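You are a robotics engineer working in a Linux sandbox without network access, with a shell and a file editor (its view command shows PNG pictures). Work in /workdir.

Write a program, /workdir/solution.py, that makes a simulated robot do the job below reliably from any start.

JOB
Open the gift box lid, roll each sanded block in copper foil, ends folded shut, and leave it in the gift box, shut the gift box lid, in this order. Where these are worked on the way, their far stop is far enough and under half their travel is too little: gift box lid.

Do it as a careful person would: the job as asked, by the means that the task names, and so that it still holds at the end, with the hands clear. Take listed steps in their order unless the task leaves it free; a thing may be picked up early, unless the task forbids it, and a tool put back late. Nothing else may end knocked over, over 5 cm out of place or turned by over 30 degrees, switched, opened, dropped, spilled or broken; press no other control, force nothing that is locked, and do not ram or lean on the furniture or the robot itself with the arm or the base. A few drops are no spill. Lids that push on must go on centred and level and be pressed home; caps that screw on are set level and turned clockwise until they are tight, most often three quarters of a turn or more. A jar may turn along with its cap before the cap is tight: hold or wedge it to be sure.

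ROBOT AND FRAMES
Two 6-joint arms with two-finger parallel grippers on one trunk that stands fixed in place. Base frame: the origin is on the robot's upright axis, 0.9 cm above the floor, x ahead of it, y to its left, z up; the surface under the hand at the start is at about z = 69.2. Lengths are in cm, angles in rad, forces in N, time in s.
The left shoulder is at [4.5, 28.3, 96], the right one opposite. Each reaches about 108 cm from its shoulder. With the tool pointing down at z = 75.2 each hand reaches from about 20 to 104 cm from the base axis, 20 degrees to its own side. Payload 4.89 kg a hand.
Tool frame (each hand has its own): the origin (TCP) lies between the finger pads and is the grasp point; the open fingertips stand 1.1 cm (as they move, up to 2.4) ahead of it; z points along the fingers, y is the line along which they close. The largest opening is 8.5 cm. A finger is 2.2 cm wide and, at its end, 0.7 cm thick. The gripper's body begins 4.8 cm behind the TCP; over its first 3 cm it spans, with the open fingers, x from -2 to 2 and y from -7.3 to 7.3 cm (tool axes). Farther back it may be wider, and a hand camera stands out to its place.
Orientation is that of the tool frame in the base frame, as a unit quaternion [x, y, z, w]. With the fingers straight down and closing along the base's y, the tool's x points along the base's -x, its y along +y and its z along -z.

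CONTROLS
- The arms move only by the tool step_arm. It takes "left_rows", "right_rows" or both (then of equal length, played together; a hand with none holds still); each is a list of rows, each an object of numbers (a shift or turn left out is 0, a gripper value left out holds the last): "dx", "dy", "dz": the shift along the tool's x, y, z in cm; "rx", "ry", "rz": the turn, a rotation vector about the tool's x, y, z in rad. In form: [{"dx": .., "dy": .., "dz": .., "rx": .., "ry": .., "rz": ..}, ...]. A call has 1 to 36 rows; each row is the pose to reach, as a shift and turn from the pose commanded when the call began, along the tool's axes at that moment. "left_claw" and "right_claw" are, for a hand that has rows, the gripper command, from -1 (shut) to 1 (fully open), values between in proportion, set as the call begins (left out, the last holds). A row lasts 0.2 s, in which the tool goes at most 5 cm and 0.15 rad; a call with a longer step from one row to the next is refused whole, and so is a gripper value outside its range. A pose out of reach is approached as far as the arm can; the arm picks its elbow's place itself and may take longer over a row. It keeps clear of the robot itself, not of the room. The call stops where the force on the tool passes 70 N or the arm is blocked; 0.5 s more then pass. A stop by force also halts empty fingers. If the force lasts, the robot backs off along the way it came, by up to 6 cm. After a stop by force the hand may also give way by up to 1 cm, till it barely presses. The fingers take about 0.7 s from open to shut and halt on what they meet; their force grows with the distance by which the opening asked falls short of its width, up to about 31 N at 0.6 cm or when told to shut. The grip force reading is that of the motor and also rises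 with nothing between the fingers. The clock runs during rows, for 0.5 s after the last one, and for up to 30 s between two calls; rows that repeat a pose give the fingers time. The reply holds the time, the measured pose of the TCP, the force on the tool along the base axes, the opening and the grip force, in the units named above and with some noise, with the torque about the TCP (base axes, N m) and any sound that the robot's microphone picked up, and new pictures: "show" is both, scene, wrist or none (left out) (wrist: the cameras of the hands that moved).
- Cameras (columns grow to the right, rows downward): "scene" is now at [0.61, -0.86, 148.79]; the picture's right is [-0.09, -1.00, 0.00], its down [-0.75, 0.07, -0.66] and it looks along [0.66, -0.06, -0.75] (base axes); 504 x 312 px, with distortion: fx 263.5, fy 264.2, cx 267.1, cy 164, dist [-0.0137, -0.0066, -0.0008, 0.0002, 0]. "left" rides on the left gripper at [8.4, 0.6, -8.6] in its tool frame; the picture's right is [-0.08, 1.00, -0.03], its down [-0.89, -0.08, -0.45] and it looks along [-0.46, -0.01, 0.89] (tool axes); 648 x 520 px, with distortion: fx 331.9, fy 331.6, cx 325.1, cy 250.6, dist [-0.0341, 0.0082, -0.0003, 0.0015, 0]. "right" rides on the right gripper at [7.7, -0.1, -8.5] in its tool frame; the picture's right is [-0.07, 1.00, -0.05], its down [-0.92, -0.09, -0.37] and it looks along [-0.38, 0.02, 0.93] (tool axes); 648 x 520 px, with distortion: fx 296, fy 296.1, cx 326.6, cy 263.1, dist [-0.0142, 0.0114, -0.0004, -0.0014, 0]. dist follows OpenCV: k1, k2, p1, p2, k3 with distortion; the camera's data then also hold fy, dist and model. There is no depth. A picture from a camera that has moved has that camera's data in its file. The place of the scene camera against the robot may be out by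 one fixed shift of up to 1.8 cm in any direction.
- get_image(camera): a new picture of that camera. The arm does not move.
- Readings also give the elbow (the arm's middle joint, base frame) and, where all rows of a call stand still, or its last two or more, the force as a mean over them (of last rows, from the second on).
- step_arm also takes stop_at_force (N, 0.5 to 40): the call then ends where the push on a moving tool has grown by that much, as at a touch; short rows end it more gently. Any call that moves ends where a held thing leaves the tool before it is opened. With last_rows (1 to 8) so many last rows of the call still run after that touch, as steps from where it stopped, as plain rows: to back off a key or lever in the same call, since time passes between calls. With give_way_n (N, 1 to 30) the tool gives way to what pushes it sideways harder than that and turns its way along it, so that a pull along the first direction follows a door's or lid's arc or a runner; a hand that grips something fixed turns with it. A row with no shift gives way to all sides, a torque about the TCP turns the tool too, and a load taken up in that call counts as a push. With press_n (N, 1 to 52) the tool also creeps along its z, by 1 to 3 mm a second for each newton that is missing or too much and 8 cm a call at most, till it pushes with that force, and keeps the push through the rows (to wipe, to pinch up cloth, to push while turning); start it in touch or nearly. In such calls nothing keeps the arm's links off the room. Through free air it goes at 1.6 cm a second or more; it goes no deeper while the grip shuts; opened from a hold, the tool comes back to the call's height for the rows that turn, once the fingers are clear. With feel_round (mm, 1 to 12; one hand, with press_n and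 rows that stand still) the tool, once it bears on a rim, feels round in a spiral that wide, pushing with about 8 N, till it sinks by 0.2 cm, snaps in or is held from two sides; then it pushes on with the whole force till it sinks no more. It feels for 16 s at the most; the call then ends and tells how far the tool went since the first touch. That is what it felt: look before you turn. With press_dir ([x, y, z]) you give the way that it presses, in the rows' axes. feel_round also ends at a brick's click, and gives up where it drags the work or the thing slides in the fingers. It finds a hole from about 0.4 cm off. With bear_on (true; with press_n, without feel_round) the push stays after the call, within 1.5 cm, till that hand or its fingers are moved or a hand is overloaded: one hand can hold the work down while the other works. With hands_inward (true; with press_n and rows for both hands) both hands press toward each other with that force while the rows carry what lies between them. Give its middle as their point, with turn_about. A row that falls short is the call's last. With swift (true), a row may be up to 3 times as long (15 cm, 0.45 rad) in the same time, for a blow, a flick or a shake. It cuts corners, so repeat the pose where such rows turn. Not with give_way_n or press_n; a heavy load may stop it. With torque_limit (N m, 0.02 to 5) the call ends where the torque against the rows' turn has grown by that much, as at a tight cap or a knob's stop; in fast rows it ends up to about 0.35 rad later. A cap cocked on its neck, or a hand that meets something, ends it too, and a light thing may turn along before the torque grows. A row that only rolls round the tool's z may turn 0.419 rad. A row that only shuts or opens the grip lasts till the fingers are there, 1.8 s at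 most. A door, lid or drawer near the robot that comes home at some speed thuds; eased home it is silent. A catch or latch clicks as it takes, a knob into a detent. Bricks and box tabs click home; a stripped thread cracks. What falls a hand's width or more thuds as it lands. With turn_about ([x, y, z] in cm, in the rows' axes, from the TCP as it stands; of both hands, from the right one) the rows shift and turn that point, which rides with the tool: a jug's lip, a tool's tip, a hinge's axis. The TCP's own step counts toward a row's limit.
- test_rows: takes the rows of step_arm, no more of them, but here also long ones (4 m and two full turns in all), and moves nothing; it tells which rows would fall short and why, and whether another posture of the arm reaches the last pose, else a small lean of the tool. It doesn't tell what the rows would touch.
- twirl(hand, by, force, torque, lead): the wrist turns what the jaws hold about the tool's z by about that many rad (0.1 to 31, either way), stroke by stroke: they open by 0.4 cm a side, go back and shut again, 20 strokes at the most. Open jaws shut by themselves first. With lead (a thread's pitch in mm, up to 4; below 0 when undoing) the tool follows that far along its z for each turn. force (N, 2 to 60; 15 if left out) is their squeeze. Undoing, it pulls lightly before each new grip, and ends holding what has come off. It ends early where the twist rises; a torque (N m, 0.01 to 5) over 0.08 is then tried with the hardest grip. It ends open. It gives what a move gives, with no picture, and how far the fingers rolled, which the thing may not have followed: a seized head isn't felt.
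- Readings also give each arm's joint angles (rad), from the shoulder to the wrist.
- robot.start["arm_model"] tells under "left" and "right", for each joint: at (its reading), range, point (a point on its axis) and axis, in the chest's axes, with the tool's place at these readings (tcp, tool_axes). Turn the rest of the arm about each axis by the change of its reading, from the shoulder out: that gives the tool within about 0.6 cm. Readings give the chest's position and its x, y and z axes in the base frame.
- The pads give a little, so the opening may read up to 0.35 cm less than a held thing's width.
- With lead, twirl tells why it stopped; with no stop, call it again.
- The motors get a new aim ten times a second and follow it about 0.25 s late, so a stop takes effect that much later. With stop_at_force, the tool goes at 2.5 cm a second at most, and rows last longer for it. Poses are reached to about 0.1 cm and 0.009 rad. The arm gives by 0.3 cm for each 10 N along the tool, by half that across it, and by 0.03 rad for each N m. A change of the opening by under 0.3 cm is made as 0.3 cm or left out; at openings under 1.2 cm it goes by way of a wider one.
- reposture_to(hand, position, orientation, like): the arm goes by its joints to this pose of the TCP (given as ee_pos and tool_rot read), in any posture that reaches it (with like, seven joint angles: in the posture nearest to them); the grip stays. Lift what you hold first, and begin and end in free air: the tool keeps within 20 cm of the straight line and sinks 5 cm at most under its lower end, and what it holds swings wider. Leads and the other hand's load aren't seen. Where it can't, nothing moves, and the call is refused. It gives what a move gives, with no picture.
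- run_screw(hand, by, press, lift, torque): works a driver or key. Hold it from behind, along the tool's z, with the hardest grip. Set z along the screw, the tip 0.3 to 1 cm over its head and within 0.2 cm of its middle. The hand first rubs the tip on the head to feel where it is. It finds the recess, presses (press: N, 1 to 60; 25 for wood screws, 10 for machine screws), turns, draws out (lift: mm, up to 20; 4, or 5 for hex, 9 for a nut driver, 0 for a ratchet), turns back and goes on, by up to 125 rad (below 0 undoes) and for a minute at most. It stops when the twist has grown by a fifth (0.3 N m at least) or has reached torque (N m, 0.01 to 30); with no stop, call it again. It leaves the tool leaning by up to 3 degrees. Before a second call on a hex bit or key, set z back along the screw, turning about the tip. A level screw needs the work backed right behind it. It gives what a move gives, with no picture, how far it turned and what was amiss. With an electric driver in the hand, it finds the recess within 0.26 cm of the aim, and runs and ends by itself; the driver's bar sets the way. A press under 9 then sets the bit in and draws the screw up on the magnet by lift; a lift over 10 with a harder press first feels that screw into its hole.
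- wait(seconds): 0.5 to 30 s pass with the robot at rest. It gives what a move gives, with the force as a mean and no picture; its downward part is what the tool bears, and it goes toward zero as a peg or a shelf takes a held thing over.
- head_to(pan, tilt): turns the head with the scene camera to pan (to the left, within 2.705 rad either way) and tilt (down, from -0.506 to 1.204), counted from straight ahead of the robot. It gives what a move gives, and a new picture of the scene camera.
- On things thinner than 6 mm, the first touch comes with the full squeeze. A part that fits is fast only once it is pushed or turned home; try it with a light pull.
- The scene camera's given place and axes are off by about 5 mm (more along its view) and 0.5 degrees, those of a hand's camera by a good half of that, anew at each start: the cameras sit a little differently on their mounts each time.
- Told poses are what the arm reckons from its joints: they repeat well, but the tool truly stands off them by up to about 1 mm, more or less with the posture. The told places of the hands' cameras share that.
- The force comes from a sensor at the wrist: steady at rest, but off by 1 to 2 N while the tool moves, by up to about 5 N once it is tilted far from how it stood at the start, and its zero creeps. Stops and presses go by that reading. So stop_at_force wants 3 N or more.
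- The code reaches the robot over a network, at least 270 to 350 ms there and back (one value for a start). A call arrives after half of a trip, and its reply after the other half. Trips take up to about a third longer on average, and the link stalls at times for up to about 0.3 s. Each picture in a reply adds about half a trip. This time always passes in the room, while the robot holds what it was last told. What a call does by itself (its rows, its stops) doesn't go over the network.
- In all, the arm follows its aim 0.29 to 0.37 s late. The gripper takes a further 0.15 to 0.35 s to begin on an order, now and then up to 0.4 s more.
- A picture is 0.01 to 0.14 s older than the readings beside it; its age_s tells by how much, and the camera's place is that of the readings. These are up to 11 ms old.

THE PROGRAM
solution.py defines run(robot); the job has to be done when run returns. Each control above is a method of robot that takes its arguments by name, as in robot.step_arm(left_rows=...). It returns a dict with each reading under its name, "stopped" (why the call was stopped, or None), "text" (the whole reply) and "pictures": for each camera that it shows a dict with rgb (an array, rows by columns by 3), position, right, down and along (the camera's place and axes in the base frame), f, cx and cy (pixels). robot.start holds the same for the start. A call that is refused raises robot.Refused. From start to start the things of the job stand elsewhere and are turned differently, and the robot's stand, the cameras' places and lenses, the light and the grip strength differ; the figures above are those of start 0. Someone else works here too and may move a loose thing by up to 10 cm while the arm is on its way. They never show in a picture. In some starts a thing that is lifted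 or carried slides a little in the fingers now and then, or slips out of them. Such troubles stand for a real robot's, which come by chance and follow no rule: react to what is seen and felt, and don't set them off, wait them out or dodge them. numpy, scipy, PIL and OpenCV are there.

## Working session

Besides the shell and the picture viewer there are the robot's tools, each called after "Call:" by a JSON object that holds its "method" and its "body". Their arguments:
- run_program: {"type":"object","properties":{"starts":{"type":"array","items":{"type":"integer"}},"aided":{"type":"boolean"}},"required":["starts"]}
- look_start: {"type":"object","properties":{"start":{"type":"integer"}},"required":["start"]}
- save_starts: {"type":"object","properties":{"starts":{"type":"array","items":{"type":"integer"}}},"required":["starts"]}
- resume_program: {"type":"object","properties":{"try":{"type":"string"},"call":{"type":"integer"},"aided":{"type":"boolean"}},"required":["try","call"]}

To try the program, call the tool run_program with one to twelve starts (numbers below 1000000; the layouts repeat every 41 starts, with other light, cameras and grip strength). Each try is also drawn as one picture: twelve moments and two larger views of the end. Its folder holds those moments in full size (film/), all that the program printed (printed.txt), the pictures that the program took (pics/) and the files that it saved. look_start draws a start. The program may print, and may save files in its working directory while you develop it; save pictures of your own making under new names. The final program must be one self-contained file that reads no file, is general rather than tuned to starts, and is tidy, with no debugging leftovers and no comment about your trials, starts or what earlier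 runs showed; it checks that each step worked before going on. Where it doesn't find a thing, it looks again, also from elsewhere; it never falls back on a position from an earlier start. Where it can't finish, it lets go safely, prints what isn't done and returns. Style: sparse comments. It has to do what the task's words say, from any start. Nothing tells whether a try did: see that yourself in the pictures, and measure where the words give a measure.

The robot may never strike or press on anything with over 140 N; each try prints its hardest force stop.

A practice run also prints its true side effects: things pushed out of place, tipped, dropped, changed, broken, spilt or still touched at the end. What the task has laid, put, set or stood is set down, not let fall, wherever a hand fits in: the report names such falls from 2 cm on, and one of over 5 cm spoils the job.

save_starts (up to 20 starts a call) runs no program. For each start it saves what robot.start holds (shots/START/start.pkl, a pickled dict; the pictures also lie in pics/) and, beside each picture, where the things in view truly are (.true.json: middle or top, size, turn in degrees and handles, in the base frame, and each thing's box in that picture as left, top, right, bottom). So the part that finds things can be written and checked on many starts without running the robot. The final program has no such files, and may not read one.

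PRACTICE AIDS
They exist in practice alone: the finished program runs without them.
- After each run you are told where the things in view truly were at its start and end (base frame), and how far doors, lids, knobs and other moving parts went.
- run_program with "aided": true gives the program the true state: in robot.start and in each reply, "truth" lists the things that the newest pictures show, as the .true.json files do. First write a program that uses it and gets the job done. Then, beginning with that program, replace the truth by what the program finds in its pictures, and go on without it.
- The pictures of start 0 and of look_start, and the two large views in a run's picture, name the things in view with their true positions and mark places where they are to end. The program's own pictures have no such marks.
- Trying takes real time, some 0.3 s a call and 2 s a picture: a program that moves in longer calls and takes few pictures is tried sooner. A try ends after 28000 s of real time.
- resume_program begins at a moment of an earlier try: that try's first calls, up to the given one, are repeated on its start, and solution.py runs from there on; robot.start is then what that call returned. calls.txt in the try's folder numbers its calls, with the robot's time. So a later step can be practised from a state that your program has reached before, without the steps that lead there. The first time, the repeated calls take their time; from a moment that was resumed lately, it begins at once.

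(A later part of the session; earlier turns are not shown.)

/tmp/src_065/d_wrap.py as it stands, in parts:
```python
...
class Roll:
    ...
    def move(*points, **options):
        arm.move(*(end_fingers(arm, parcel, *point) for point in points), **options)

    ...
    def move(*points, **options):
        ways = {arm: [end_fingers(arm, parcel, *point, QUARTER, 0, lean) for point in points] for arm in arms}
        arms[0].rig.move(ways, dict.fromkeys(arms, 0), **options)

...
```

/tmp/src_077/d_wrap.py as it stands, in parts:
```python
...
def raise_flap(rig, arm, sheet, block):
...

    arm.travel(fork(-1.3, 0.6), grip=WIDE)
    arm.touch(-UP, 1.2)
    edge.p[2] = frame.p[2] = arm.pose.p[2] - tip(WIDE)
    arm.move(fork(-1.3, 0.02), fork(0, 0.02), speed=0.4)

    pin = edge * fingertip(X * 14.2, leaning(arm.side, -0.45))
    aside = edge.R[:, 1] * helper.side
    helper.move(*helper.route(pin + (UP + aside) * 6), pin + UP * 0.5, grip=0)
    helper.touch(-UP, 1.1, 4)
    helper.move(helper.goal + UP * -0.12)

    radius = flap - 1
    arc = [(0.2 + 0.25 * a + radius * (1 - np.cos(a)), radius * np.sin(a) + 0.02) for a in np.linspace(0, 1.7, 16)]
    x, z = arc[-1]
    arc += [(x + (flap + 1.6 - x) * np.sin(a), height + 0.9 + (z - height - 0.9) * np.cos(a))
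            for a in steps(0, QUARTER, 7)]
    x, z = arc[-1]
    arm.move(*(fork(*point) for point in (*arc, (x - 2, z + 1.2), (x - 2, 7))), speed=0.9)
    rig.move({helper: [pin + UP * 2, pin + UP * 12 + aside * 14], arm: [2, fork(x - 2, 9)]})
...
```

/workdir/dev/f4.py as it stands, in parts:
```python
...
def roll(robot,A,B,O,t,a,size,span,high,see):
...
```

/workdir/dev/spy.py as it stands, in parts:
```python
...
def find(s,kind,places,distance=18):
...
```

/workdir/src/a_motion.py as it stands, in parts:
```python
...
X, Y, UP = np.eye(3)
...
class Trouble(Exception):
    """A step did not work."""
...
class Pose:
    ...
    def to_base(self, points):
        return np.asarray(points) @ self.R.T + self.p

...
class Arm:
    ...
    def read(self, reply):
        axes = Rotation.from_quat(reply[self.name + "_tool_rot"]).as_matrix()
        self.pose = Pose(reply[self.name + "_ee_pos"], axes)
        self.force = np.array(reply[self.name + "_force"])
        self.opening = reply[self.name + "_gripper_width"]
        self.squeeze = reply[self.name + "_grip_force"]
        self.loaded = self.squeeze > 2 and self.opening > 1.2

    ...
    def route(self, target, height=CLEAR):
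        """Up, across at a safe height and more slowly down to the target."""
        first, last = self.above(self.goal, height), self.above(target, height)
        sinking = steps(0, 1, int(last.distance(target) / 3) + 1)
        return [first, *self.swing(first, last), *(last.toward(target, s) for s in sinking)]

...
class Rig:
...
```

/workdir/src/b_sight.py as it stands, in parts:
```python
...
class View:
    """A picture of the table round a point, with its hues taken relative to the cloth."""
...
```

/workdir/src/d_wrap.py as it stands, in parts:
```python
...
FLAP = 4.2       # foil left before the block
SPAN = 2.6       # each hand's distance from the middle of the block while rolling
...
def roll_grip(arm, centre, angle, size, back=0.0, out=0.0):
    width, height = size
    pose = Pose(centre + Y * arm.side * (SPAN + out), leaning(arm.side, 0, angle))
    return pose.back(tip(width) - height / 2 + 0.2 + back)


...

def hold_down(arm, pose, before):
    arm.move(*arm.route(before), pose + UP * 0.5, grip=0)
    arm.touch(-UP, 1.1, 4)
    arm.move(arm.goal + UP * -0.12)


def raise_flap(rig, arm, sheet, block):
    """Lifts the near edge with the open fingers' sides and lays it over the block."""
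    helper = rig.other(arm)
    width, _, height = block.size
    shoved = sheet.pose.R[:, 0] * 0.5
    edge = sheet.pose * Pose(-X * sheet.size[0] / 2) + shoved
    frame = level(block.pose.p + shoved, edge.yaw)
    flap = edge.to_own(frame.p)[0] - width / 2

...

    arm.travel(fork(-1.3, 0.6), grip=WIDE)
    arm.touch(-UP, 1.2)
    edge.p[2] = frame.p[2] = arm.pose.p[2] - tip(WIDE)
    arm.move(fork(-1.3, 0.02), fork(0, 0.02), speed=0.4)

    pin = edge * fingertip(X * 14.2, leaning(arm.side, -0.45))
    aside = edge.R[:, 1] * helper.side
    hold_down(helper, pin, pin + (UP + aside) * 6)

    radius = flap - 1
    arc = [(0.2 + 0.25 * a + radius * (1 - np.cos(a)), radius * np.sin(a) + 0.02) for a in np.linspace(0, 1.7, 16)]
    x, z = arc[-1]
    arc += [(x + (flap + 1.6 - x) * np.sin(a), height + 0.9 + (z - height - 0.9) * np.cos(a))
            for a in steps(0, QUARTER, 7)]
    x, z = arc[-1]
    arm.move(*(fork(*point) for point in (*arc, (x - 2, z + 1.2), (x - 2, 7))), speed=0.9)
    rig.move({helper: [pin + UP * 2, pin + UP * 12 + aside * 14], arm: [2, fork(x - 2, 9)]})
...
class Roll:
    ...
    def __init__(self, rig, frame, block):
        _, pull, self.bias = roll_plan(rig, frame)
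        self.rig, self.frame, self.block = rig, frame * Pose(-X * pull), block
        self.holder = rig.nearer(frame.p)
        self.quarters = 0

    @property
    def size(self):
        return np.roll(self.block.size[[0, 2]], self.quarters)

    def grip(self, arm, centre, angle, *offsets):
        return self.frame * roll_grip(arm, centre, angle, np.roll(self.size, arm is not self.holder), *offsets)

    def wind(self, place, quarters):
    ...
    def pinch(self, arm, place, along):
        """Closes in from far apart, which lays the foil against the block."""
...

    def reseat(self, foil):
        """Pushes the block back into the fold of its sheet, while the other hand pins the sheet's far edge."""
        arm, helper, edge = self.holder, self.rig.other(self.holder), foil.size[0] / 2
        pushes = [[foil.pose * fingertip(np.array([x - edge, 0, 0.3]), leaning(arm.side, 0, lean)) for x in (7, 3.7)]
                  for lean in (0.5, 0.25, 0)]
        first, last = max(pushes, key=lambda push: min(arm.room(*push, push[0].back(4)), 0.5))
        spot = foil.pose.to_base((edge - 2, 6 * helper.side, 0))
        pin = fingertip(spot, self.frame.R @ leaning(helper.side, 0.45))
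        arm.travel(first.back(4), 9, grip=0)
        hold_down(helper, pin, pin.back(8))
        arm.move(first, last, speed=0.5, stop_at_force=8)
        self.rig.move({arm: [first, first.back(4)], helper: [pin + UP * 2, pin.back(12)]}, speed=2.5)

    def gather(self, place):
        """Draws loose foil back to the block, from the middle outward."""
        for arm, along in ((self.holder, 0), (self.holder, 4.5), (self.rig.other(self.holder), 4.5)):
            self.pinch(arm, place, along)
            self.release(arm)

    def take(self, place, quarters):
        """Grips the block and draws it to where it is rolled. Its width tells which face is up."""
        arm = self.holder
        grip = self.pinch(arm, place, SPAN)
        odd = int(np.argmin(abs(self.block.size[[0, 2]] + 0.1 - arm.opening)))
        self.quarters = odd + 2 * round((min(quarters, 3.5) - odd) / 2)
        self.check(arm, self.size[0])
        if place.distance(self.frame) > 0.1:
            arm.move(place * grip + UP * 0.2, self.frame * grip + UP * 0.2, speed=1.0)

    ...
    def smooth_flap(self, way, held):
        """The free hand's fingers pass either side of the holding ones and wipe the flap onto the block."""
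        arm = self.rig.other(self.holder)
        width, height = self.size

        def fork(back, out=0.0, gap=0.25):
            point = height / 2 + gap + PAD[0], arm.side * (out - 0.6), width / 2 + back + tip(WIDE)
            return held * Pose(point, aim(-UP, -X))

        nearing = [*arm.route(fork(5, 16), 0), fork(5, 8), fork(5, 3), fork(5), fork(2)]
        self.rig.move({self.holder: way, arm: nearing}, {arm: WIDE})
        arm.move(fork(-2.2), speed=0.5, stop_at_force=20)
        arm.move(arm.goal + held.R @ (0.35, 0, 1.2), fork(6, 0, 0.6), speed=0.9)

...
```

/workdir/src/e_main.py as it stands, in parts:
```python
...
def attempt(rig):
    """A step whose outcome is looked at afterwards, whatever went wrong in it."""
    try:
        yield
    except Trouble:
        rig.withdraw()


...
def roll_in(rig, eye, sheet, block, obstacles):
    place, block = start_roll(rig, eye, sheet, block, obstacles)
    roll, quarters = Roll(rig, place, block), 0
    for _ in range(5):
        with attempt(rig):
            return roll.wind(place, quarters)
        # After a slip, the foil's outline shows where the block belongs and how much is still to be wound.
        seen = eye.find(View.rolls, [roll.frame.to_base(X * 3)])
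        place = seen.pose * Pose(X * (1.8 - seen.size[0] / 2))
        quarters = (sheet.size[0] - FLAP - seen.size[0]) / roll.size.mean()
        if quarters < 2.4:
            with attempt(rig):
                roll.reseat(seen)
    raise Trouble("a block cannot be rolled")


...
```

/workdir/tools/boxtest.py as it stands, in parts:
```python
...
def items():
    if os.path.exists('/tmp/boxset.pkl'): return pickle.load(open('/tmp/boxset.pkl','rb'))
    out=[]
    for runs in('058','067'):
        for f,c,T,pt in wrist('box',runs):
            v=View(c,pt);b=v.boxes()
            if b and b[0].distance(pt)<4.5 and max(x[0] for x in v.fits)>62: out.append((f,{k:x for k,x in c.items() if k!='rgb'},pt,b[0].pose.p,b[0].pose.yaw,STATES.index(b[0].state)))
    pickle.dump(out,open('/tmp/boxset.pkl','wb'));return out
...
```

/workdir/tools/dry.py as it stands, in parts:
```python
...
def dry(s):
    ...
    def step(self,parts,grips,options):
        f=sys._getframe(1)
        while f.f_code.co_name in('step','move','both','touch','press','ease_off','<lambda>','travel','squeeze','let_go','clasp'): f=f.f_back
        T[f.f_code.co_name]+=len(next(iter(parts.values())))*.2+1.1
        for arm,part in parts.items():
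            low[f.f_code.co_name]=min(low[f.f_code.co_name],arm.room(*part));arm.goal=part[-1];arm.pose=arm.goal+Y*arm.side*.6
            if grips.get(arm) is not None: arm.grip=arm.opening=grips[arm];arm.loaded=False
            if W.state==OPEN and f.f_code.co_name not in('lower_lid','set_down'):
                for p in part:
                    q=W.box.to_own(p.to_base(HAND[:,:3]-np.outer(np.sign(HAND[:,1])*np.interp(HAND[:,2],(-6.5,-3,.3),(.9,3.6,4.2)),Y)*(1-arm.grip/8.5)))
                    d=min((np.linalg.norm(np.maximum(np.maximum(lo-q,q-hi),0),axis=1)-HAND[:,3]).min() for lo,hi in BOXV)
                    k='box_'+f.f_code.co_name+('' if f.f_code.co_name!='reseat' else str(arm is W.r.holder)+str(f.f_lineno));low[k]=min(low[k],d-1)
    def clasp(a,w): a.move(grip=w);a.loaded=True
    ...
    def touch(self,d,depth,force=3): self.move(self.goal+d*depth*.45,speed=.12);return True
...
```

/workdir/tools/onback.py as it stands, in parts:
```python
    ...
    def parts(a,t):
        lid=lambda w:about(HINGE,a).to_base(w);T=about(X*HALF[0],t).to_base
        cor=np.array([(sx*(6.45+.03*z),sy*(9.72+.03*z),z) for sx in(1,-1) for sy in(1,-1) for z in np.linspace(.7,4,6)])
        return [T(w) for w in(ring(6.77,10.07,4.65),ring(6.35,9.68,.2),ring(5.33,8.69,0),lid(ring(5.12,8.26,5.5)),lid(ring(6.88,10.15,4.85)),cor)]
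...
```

View /tmp/m.png

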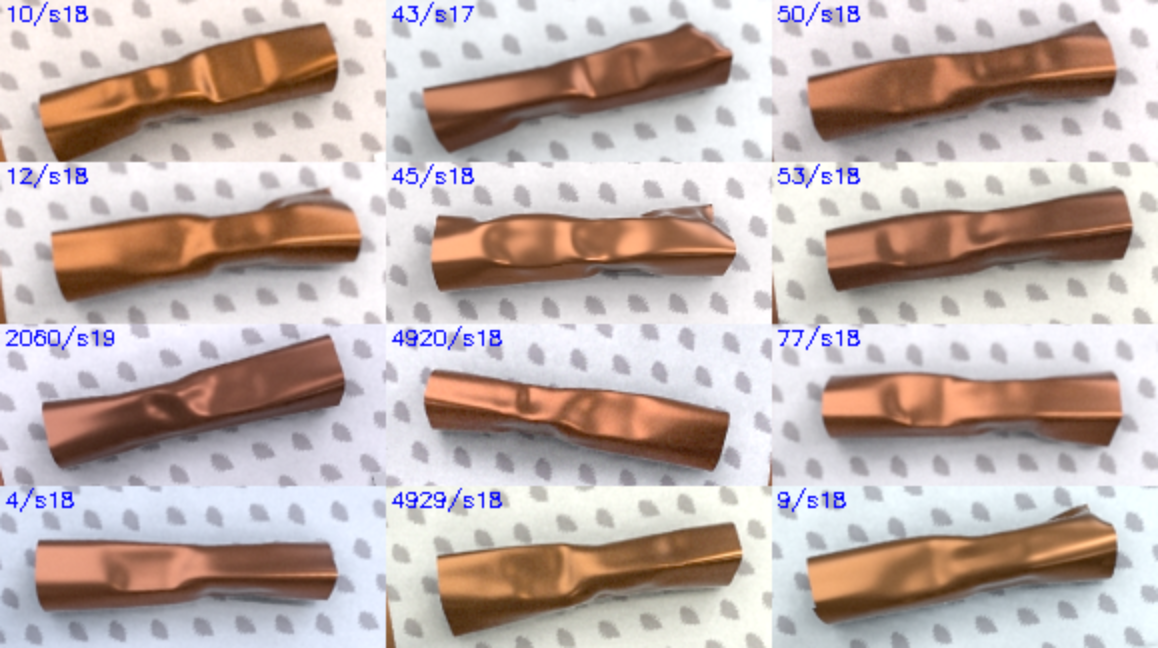

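```bash
cd /workdir && python3 - <<'E'
p='src/d_wrap.py';s=open(p).read()
def rep(a,b):
    global s
    assert s.count(a)==1,a
    s=s.replace(a,b)
rep(s[s.index('    def reseat(self, foil):'):s.index('    def gather(self, place):')],'')
rep(s[s.index('def hold_down('):s.index('def raise_flap(')],'')
rep('''    hold_down(helper, pin, pin + (UP + aside) * 6)
''','''    helper.move(*helper.route(pin + (UP + aside) * 6), pin + UP * 0.5, grip=0)
    helper.touch(-UP, 1.1, 4)
    helper.move(helper.goal + UP * -0.12)
''')
rep('''        self.quarters = 0

''','''        self.quarters = 0
        self.deeper = dict.fromkeys(rig.arms, 0.0)

''')
rep('''    def grip(self, arm, centre, angle, *offsets):
        return self.frame * roll_grip(arm, centre, angle, np.roll(self.size, arm is not self.holder), *offsets)
''','''    def grip(self, arm, centre, angle, back=0.0, out=0.0):
        size = np.roll(self.size, arm is not self.holder)
        return self.frame * roll_grip(arm, centre, angle, size, back - self.deeper[arm], out)
''')
rep('''        grip = self.pinch(arm, place, SPAN)
''','''        grip, self.deeper[arm] = self.pinch(arm, place, SPAN), 0.0
''')
rep('''        width, height = self.size
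        if way:
''','''        width, height = self.size
        # The block next comes to lie on its grooved face, so the finger there has to reach well across the groove.
        self.deeper[taker] = 0.4 if self.quarters == 0 else 0.0
        if way:
''')
open(p,'w').write(s)
p='src/e_main.py';s=open(p).read()
rep(s[s.index('        # After a slip'):s.index('    raise Trouble("a block cannot be rolled")')],'''        place, quarters = roll.frame, roll.quarters
        with attempt(rig):
            # After a slip, the foil's outline shows about where the block lies and how much is still to be wound.
            seen = eye.find(View.rolls, [place.to_base(X * 3)])
            place = seen.pose * Pose(X * min(2.4 - seen.size[0] / 2, 0))
            quarters = (sheet.size[0] - FLAP - seen.size[0]) / roll.size.mean()
            roll.gather(place)
''')
open(p,'w').write(s)
s=open('dev/t_depth.py').read()
s+='''_st3=Rig.step
def step(s,parts,grips,options):
    if not(s.carrier and NC[0]==6): return _st3(s,parts,grips,options)
    for a,b in((0,7),(7,10),(10,16),(16,20),(20,24)): r=_st3(s,{k:p[a:b] for k,p in parts.items()},grips,options)
    return r
Rig.step=step
'''
open('dev/t_depth3.py','w').write(s)
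E
sed -i "s/+('' if f.f_code.co_name!='reseat' else str(arm is W.r.holder)+str(f.f_lineno))//" tools/dry.py; SLIP=0.3 python3 tools/dry.py 0 | cut -c1-200; tools/build.sh dev/hook.py dev/spy.py dev/t_depth3.py
```

```text
0 [55. -2.] -0.14 802 carry[76.  5.]-0.4>[76.  5.]-0.2 {}
{'pic': 28, 'feel_table': 9, 'look': 137, 'carry_box': 15, 'open_lid': 17, 'undo_catch': 32, 'lay_down': 19, 'pick_up': 43, 'set_down': 40, 'raise_flap': 52, 'pinch': 72, 'withdraw': 17, 'release': 18
```

Call:
{"method": "run_program", "body": {"starts": [4920,4929,2060,50,43,45,91,10,24,30,33,15], "aided": true}}

```text
start 4920: the program ran to its end; ended at 227 s after 103 calls; force stops 0; side effects: none; picture: runs/084_start4920/film.png
truly, at the start (base frame, cm): gift box lid middle [76.0, 5.0, 74.6], turned to -0.0 degrees (shut 0.0, open 175.0); gift box top [76.0, 5.0, 69.5], turned -114.0 degrees; copper foil sheet middle [56.7, 9.3, 69.3], its own corners [[49.5, 19.8, 69.5], [47.0, 1.0, 69.5], [63.8, -1.3, 69.5], [66.4, 17.5, 69.5]], 100% lying open; copper foil sheet middle [53.7, -13.5, 69.3], its own corners [[46.6, -3.0, 69.5], [44.0, -21.8, 69.5], [60.8, -24.1, 69.5], [63.4, -5.3, 69.5]], 100% lying open; sanded block middle [73.4, 21.9, 70.2], turned -164.0 degrees; sanded block middle [78.4, -16.5, 70.2], turned -68.0 degrees
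truly, at the end (base frame, cm): gift box lid middle [75.9, 5.0, 74.6], turned to -0.0 degrees (shut 0.0, open 175.0); copper foil sheet middle [53.9, 9.5, 70.6], its own corners [[55.7, 17.9, 71.6], [52.8, 0.9, 72.3], [51.8, -0.4, 69.3], [56.5, 17.8, 69.4]], 24% lying open; copper foil sheet middle [53.7, -13.5, 69.3], its own corners [[46.6, -3.0, 69.5], [44.0, -21.8, 69.5], [60.8, -24.1, 69.5], [63.4, -5.3, 69.5]], 100% lying open; sanded block middle [78.4, -16.5, 70.2], turned -68.0 degrees; gift box middle [75.8, 5.0, 71.6], turned -90.0 degrees
truly, parts that move: gift box lid turns from 0 (shut) to 175 (open) degrees: -0 at the start, -0 to -0 on the way, -0 at the end

start 4929: the program ran to its end; ended at 245 s after 104 calls; force stops 0; side effects: none; picture: runs/084_start4929/film.png
truly, at the start (base frame, cm): gift box lid middle [75.5, 20.4, 75.9], turned to -0.0 degrees (shut 0.0, open 175.0); gift box top [75.6, 20.4, 70.8], turned -68.0 degrees; copper foil sheet middle [54.2, 21.9, 70.6], its own corners [[44.2, 29.7, 70.8], [47.6, 11.0, 70.8], [64.3, 14.1, 70.8], [60.9, 32.8, 70.8]], 100% lying open; copper foil sheet middle [58.4, -0.7, 70.6], its own corners [[48.3, 7.1, 70.8], [51.7, -11.6, 70.8], [68.4, -8.6, 70.8], [65.0, 10.1, 70.8]], 100% lying open; sanded block middle [53.8, 35.5, 71.5], turned -3.0 degrees; sanded block middle [77.7, -3.5, 71.5], turned 34.0 degrees
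truly, at the end (base frame, cm): gift box lid middle [75.5, 20.4, 75.9], turned to -0.0 degrees (shut 0.0, open 175.0); copper foil sheet middle [54.2, 21.9, 70.6], its own corners [[44.2, 29.7, 70.8], [47.6, 11.0, 70.8], [64.3, 14.1, 70.8], [60.9, 32.8, 70.8]], 100% lying open; copper foil sheet middle [55.9, -1.3, 71.7], its own corners [[54.0, 8.0, 72.8], [58.0, -9.3, 72.6], [57.0, -10.8, 70.9], [54.0, 7.8, 70.6]], 28% lying open; sanded block middle [53.8, 35.5, 71.5], turned -3.0 degrees; gift box middle [75.4, 20.4, 72.9], turned -90.0 degrees
truly, parts that move: gift box lid turns from 0 (shut) to 175 (open) degrees: -0 at the start, -0 to -0 on the way, -0 at the end

start 2060: the program ran to its end; ended at 244 s after 106 calls; force stops 0; side effects: none; picture: runs/084_start2060/film.png
truly, at the start (base frame, cm): gift box lid middle [72.3, 15.7, 75.1], turned to -0.0 degrees (shut 0.0, open 175.0); gift box top [72.4, 15.7, 70.0], turned -115.0 degrees; copper foil sheet middle [47.3, 26.9, 69.8], its own corners [[36.7, 34.0, 70.0], [41.5, 15.6, 70.0], [57.9, 19.8, 70.0], [53.2, 38.2, 70.0]], 100% lying open; copper foil sheet middle [53.1, 4.6, 69.8], its own corners [[42.5, 11.7, 70.0], [47.2, -6.7, 70.0], [63.7, -2.5, 70.0], [59.0, 15.9, 70.0]], 100% lying open; sanded block middle [73.1, 31.2, 70.6], turned 11.0 degrees; sanded block middle [69.7, -6.7, 70.6], turned 39.0 degrees; gift box middle [72.2, 15.8, 72.1], turned -115.0 degrees
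truly, at the end (base frame, cm): gift box lid middle [74.4, 13.8, 75.1], turned to -0.0 degrees (shut 0.0, open 175.0); copper foil sheet middle [47.3, 26.9, 69.8], its own corners [[36.7, 34.0, 70.0], [41.5, 15.6, 70.0], [57.9, 19.8, 70.0], [53.2, 38.2, 70.0]], 100% lying open; copper foil sheet middle [50.7, 3.8, 70.8], its own corners [[48.6, 12.9, 72.0], [53.6, -4.9, 71.9], [53.6, -5.4, 69.7], [49.3, 13.1, 69.8]], 25% lying open; sanded block middle [73.1, 31.2, 70.6], turned 11.0 degrees; gift box middle [74.3, 13.8, 72.1], turned -90.0 degrees
truly, parts that move: gift box lid turns from 0 (shut) to 175 (open) degrees: -0 at the start, -0 to -0 on the way, -0 at the end

start 50: the program ran to its end; ended at 233 s after 104 calls; force stops 0; side effects: none; picture: runs/084_start50/film.png
truly, at the start (base frame, cm): gift box lid middle [75.5, 20.4, 75.9], turned to -0.0 degrees (shut 0.0, open 175.0); gift box top [75.6, 20.4, 70.8], turned -68.0 degrees; copper foil sheet middle [54.2, 21.9, 70.6], its own corners [[44.2, 29.7, 70.8], [47.6, 11.0, 70.8], [64.3, 14.1, 70.8], [60.9, 32.8, 70.8]], 100% lying open; copper foil sheet middle [58.4, -0.7, 70.6], its own corners [[48.3, 7.1, 70.8], [51.7, -11.6, 70.8], [68.4, -8.6, 70.8], [65.0, 10.1, 70.8]], 100% lying open; sanded block middle [53.8, 35.5, 71.5], turned -3.0 degrees; sanded block middle [77.7, -3.5, 71.5], turned 34.0 degrees
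truly, at the end (base frame, cm): gift box lid middle [75.5, 20.3, 75.9], turned to -0.0 degrees (shut 0.0, open 175.0); copper foil sheet middle [54.2, 21.9, 70.6], its own corners [[44.2, 29.7, 70.8], [47.6, 11.0, 70.8], [64.3, 14.1, 70.8], [60.9, 32.8, 70.8]], 100% lying open; copper foil sheet middle [55.9, -1.2, 71.9], its own corners [[55.0, 7.7, 72.0], [58.1, -9.9, 72.6], [55.9, -10.5, 70.6], [52.1, 7.7, 70.6]], 28% lying open; sanded block middle [53.8, 35.5, 71.5], turned -3.0 degrees; gift box middle [75.4, 20.3, 72.9], turned -90.0 degrees
truly, parts that move: gift box lid turns from 0 (shut) to 175 (open) degrees: -0 at the start, -0 to -0 on the way, -0 at the end

start 43: the program ran to its end; ended at 212 s after 96 calls; force stops 0; side effects: none; picture: runs/084_start43/film.png
truly, at the start (base frame, cm): gift box lid middle [70.9, 21.3, 75.9], turned to -0.0 degrees (shut 0.0, open 175.0); gift box top [71.0, 21.3, 70.8], turned -85.0 degrees; copper foil sheet middle [51.2, 23.8, 70.6], its own corners [[41.0, 31.4, 70.8], [44.9, 12.8, 70.8], [61.5, 16.2, 70.8], [57.6, 34.8, 70.8]], 100% lying open; copper foil sheet middle [55.9, 1.3, 70.6], its own corners [[45.7, 8.9, 70.8], [49.5, -9.7, 70.8], [66.2, -6.3, 70.8], [62.3, 12.3, 70.8]], 100% lying open; sanded block middle [65.4, 43.2, 71.4], turned -91.0 degrees; sanded block middle [72.4, -8.8, 71.4], turned -176.0 degrees; gift box middle [70.8, 21.3, 72.9], turned -85.0 degrees
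truly, at the end (base frame, cm): gift box lid middle [70.9, 21.3, 75.9], turned to -0.0 degrees (shut 0.0, open 175.0); gift box top [71.0, 21.3, 70.8], turned -85.0 degrees; copper foil sheet middle [51.2, 23.8, 70.6], its own corners [[41.0, 31.4, 70.8], [44.9, 12.8, 70.8], [61.5, 16.2, 70.8], [57.6, 34.8, 70.8]], 100% lying open; copper foil sheet middle [53.2, 0.6, 71.8], its own corners [[52.6, 9.2, 72.5], [55.7, -7.7, 71.9], [55.3, -9.0, 70.5], [52.0, 9.6, 70.6]], 25% lying open; sanded block middle [65.4, 43.2, 71.4], turned -91.0 degrees; gift box middle [70.8, 21.3, 72.9], turned -85.0 degrees
truly, parts that move: gift box lid turns from 0 (shut) to 175 (open) degrees: -0 at the start, -0 to -0 on the way, -0 at the end

start 45: the program ran to its end; ended at 226 s after 103 calls; force stops 0; side effects: none; picture: runs/084_start45/film.png
truly, at the start (base frame, cm): gift box lid middle [87.2, 4.2, 75.5], turned to -0.0 degrees (shut 0.0, open 175.0); gift box top [87.3, 4.1, 70.4], turned -137.0 degrees; copper foil sheet middle [57.5, 11.1, 70.2], its own corners [[48.7, 20.3, 70.4], [49.4, 1.3, 70.4], [66.3, 1.9, 70.4], [65.7, 20.9, 70.4]], 100% lying open; copper foil sheet middle [58.3, -11.9, 70.2], its own corners [[49.5, -2.7, 70.4], [50.1, -21.7, 70.4], [67.1, -21.1, 70.4], [66.5, -2.1, 70.4]], 100% lying open; sanded block middle [71.2, 23.3, 71.0], turned 109.0 degrees; sanded block middle [73.6, -19.3, 71.0], turned -28.0 degrees
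truly, at the end (base frame, cm): gift box lid middle [87.1, 4.0, 75.5], turned to -0.0 degrees (shut 0.0, open 175.0); gift box top [87.2, 4.0, 70.4], turned -89.0 degrees; copper foil sheet middle [57.5, 11.1, 70.2], its own corners [[48.7, 20.3, 70.4], [49.4, 1.3, 70.4], [66.3, 1.9, 70.4], [65.7, 20.9, 70.4]], 100% lying open; copper foil sheet middle [55.7, -12.1, 71.3], its own corners [[55.3, -3.1, 72.6], [57.0, -20.5, 72.3], [56.7, -21.4, 70.3], [55.8, -2.6, 70.1]], 25% lying open; sanded block middle [71.2, 23.3, 71.0], turned 109.0 degrees; gift box middle [87.0, 4.0, 72.5], turned -89.0 degrees
truly, parts that move: gift box lid turns from 0 (shut) to 175 (open) degrees: -0 at the start, -0 to -0 on the way, -0 at the end

start 91: the program ran to its end; ended at 242 s after 104 calls; force stops 0; side effects: none; picture: runs/084_start91/film.png
truly, at the start (base frame, cm): gift box lid middle [75.5, 20.4, 75.9], turned to -0.0 degrees (shut 0.0, open 175.0); gift box top [75.6, 20.4, 70.8], turned -68.0 degrees; copper foil sheet middle [54.2, 21.9, 70.6], its own corners [[44.2, 29.7, 70.8], [47.6, 11.0, 70.8], [64.3, 14.1, 70.8], [60.9, 32.8, 70.8]], 100% lying open; copper foil sheet middle [58.4, -0.7, 70.6], its own corners [[48.3, 7.1, 70.8], [51.7, -11.6, 70.8], [68.4, -8.6, 70.8], [65.0, 10.1, 70.8]], 100% lying open; sanded block middle [53.8, 35.5, 71.5], turned -3.0 degrees; sanded block middle [77.7, -3.5, 71.5], turned 34.0 degrees
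truly, at the end (base frame, cm): gift box lid middle [75.4, 20.5, 75.9], turned to -0.0 degrees (shut 0.0, open 175.0); gift box top [75.5, 20.5, 70.8], turned -90.0 degrees; copper foil sheet middle [54.2, 21.9, 70.6], its own corners [[44.2, 29.7, 70.8], [47.6, 11.0, 70.8], [64.3, 14.1, 70.8], [60.9, 32.8, 70.8]], 100% lying open; copper foil sheet middle [55.8, -1.3, 71.7], its own corners [[54.3, 7.6, 72.7], [58.6, -9.1, 72.1], [57.1, -10.7, 70.6], [53.3, 7.8, 70.6]], 26% lying open; sanded block middle [53.8, 35.5, 71.5], turned -3.0 degrees; gift box middle [75.3, 20.5, 72.9], turned -90.0 degrees
truly, parts that move: gift box lid turns from 0 (shut) to 175 (open) degrees: -0 at the start, -0 to -0 on the way, -0 at the end

start 10: the program ran to its end; ended at 247 s after 104 calls; force stops 0; side effects: none; picture: runs/084_start10/film.png
truly, at the start (base frame, cm): gift box lid middle [72.3, 15.7, 75.1], turned to -0.0 degrees (shut 0.0, open 175.0); gift box top [72.4, 15.7, 70.0], turned -115.0 degrees; copper foil sheet middle [47.3, 26.9, 69.8], its own corners [[36.7, 34.0, 70.0], [41.5, 15.6, 70.0], [57.9, 19.8, 70.0], [53.2, 38.2, 70.0]], 100% lying open; copper foil sheet middle [53.1, 4.6, 69.8], its own corners [[42.5, 11.7, 70.0], [47.2, -6.7, 70.0], [63.7, -2.5, 70.0], [59.0, 15.9, 70.0]], 100% lying open; sanded block middle [73.1, 31.2, 70.6], turned 11.0 degrees; sanded block middle [69.7, -6.7, 70.6], turned 39.0 degrees; gift box middle [72.2, 15.8, 72.1], turned -115.0 degrees
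truly, at the end (base frame, cm): gift box lid middle [74.3, 13.6, 75.1], turned to -0.0 degrees (shut 0.0, open 175.0); copper foil sheet middle [47.3, 26.9, 69.8], its own corners [[36.7, 34.0, 70.0], [41.5, 15.6, 70.0], [57.9, 19.8, 70.0], [53.2, 38.2, 70.0]], 100% lying open; copper foil sheet middle [50.4, 4.0, 71.0], its own corners [[49.0, 12.1, 70.9], [53.1, -4.8, 71.6], [52.5, -5.0, 69.7], [47.9, 13.2, 69.7]], 25% lying open; sanded block middle [73.1, 31.2, 70.6], turned 11.0 degrees; gift box middle [74.2, 13.6, 72.1], turned -90.0 degrees
truly, parts that move: gift box lid turns from 0 (shut) to 175 (open) degrees: -0 at the start, -0 to -0 on the way, -0 at the end

start 24: the program ran to its end; ended at 259 s after 112 calls; force stops 0; side effects: none; picture: runs/084_start24/film.png
truly, at the start (base frame, cm): gift box lid middle [59.9, -1.8, 74.7], turned to -0.0 degrees (shut 0.0, open 175.0); gift box top [60.0, -1.8, 69.6], turned -116.0 degrees; copper foil sheet middle [41.6, 15.4, 69.3], its own corners [[34.8, 26.2, 69.6], [31.7, 7.5, 69.6], [48.4, 4.7, 69.6], [51.6, 23.4, 69.6]], 100% lying open; copper foil sheet middle [37.9, -7.2, 69.3], its own corners [[31.1, 3.5, 69.6], [28.0, -15.2, 69.6], [44.7, -18.0, 69.6], [47.8, 0.7, 69.6]], 100% lying open; sanded block middle [60.7, 23.3, 70.1], turned 102.0 degrees; sanded block middle [57.2, -24.0, 70.1], turned 38.0 degrees
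truly, at the end (base frame, cm): gift box lid middle [69.9, -1.8, 74.7], turned to -0.0 degrees (shut 0.0, open 175.0); gift box top [70.0, -1.8, 69.6], turned -100.0 degrees; copper foil sheet middle [50.6, 14.0, 70.4], its own corners [[53.3, 22.3, 71.8], [50.1, 5.1, 70.7], [49.6, 4.6, 69.3], [52.6, 23.2, 69.3]], 24% lying open; copper foil sheet middle [37.9, -7.2, 69.3], its own corners [[31.1, 3.5, 69.6], [28.0, -15.2, 69.6], [44.7, -18.0, 69.6], [47.8, 0.7, 69.6]], 100% lying open; sanded block middle [57.2, -24.0, 70.1], turned 38.0 degrees; gift box middle [69.8, -1.7, 71.6], turned -100.0 degrees
truly, parts that move: gift box lid turns from 0 (shut) to 175 (open) degrees: -0 at the start, -0 to -0 on the way, -0 at the end

start 30: the program ran to its end; ended at 354 s after 145 calls; force stops 0; side effects: none; picture: runs/084_start30/film.png
truly, at the start (base frame, cm): gift box lid middle [88.7, 9.2, 74.7], turned to -0.0 degrees (shut 0.0, open 175.0); gift box top [88.7, 9.3, 69.6], turned -16.0 degrees; copper foil sheet middle [67.3, 8.4, 69.4], its own corners [[59.7, 18.6, 69.6], [58.0, -0.4, 69.6], [74.9, -1.8, 69.6], [76.6, 17.1, 69.6]], 100% lying open; copper foil sheet middle [65.4, -14.5, 69.4], its own corners [[57.8, -4.3, 69.6], [56.1, -23.3, 69.6], [73.0, -24.7, 69.6], [74.7, -5.8, 69.6]], 100% lying open; sanded block middle [83.1, 23.0, 70.2], turned 172.0 degrees; sanded block middle [83.3, -24.1, 70.2], turned -48.0 degrees
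truly, at the end (base frame, cm): gift box lid middle [86.6, 5.3, 74.7], turned to -0.0 degrees (shut 0.0, open 175.0); gift box top [86.7, 5.3, 69.6], turned -89.0 degrees; copper foil sheet middle [59.3, 9.3, 70.4], its own corners [[59.0, 17.0, 71.6], [58.2, 1.2, 71.9], [59.6, 0.0, 69.3], [60.9, 18.9, 69.3]], 26% lying open; copper foil sheet middle [65.4, -14.5, 69.4], its own corners [[57.8, -4.3, 69.6], [56.1, -23.3, 69.6], [73.0, -24.7, 69.6], [74.7, -5.8, 69.6]], 100% lying open; sanded block middle [59.4, 7.8, 70.6], turned 84.0 degrees; sanded block middle [83.3, -24.1, 70.2], turned -48.0 degrees; gift box middle [86.5, 5.3, 71.7], turned -89.0 degrees
truly, parts that move: gift box lid turns from 0 (shut) to 175 (open) degrees: -0 at the start, -0 to -0 on the way, -0 at the end

start 33: the program ran to its end; ended at 224 s after 103 calls; force stops 0; side effects: none; picture: runs/084_start33/film.png
truly, at the start (base frame, cm): gift box lid middle [77.2, -18.9, 75.7], turned to -0.0 degrees (shut 0.0, open 175.0); gift box top [77.2, -18.9, 70.6], turned 110.0 degrees; copper foil sheet middle [57.4, 7.7, 70.4], its own corners [[51.5, 19.0, 70.6], [46.9, 0.5, 70.6], [63.4, -3.5, 70.6], [67.9, 15.0, 70.6]], 100% lying open; copper foil sheet middle [52.0, -14.6, 70.4], its own corners [[46.0, -3.4, 70.6], [41.5, -21.8, 70.6], [58.0, -25.9, 70.6], [62.5, -7.4, 70.6]], 100% lying open; sanded block middle [81.8, 7.0, 71.2], turned 54.0 degrees; sanded block middle [68.6, -33.0, 71.2], turned -37.0 degrees
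truly, at the end (base frame, cm): gift box lid middle [77.3, -17.0, 75.7], turned to -0.0 degrees (shut 0.0, open 175.0); gift box top [77.2, -17.0, 70.6], turned 90.0 degrees; copper foil sheet middle [54.8, 8.7, 71.6], its own corners [[57.3, 17.0, 73.4], [53.5, -0.1, 72.4], [53.1, -0.4, 70.3], [56.8, 18.1, 70.3]], 26% lying open; copper foil sheet middle [52.0, -14.6, 70.4], its own corners [[46.0, -3.4, 70.6], [41.5, -21.8, 70.6], [58.0, -25.9, 70.6], [62.5, -7.4, 70.6]], 100% lying open; sanded block middle [68.6, -33.0, 71.2], turned -37.0 degrees; gift box middle [77.4, -17.0, 72.6], turned 90.0 degrees
truly, parts that move: gift box lid turns from 0 (shut) to 175 (open) degrees: -0 at the start, -0 to -0 on the way, -0 at the end

start 15: the program ran to its end; ended at 238 s after 105 calls; force stops 0; side effects: none; picture: runs/084_start15/film.png
truly, at the start (base frame, cm): gift box lid middle [75.9, -12.0, 74.6], turned to -0.0 degrees (shut 0.0, open 175.0); gift box top [76.0, -12.0, 69.6], turned -73.0 degrees; copper foil sheet middle [53.0, 7.3, 69.3], its own corners [[45.6, 17.7, 69.6], [43.5, -1.2, 69.6], [60.3, -3.1, 69.6], [62.5, 15.8, 69.6]], 100% lying open; copper foil sheet middle [50.4, -15.5, 69.3], its own corners [[43.1, -5.1, 69.6], [41.0, -24.0, 69.6], [57.8, -25.9, 69.6], [59.9, -7.1, 69.6]], 100% lying open; sanded block middle [77.0, 10.3, 70.1], turned 163.0 degrees; sanded block middle [68.1, -26.6, 70.1], turned 140.0 degrees; gift box middle [75.8, -12.0, 71.6], turned -73.0 degrees
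truly, at the end (base frame, cm): gift box lid middle [75.9, -9.9, 74.6], turned to -0.0 degrees (shut 0.0, open 175.0); gift box top [76.0, -9.9, 69.6], turned -89.0 degrees; copper foil sheet middle [50.0, 7.3, 70.4], its own corners [[52.0, 15.3, 70.5], [49.9, -1.8, 71.2], [50.6, -2.1, 69.3], [52.2, 16.8, 69.3]], 23% lying open; copper foil sheet middle [50.4, -15.5, 69.3], its own corners [[43.1, -5.1, 69.6], [41.0, -24.0, 69.6], [57.8, -25.9, 69.6], [59.9, -7.1, 69.6]], 100% lying open; sanded block middle [68.1, -26.6, 70.1], turned 140.0 degrees; gift box middle [75.8, -9.9, 71.6], turned -89.0 degrees
truly, parts that move: gift box lid turns from 0 (shut) to 175 (open) degrees: -0 at the start, -0 to -0 on the way, -0 at the end
```

```bash
cd /workdir; ls; ls runs | tail -20; wc -l src/*.py
```

```text
__pycache__
dev
pics
runs
shots
solution.py
src
start0
tools
083_start43
083_start45
083_start4920
083_start4929
083_start50
083_start53
083_start77
083_start9
084_start10
084_start15
084_start2060
084_start24
084_start30
084_start33
084_start43
084_start45
084_start4920
084_start4929
084_start50
084_start91
  305 src/a_motion.py
  365 src/b_sight.py
  239 src/c_box.py
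  337 src/d_wrap.py
  162 src/e_main.py
 1408 total
```

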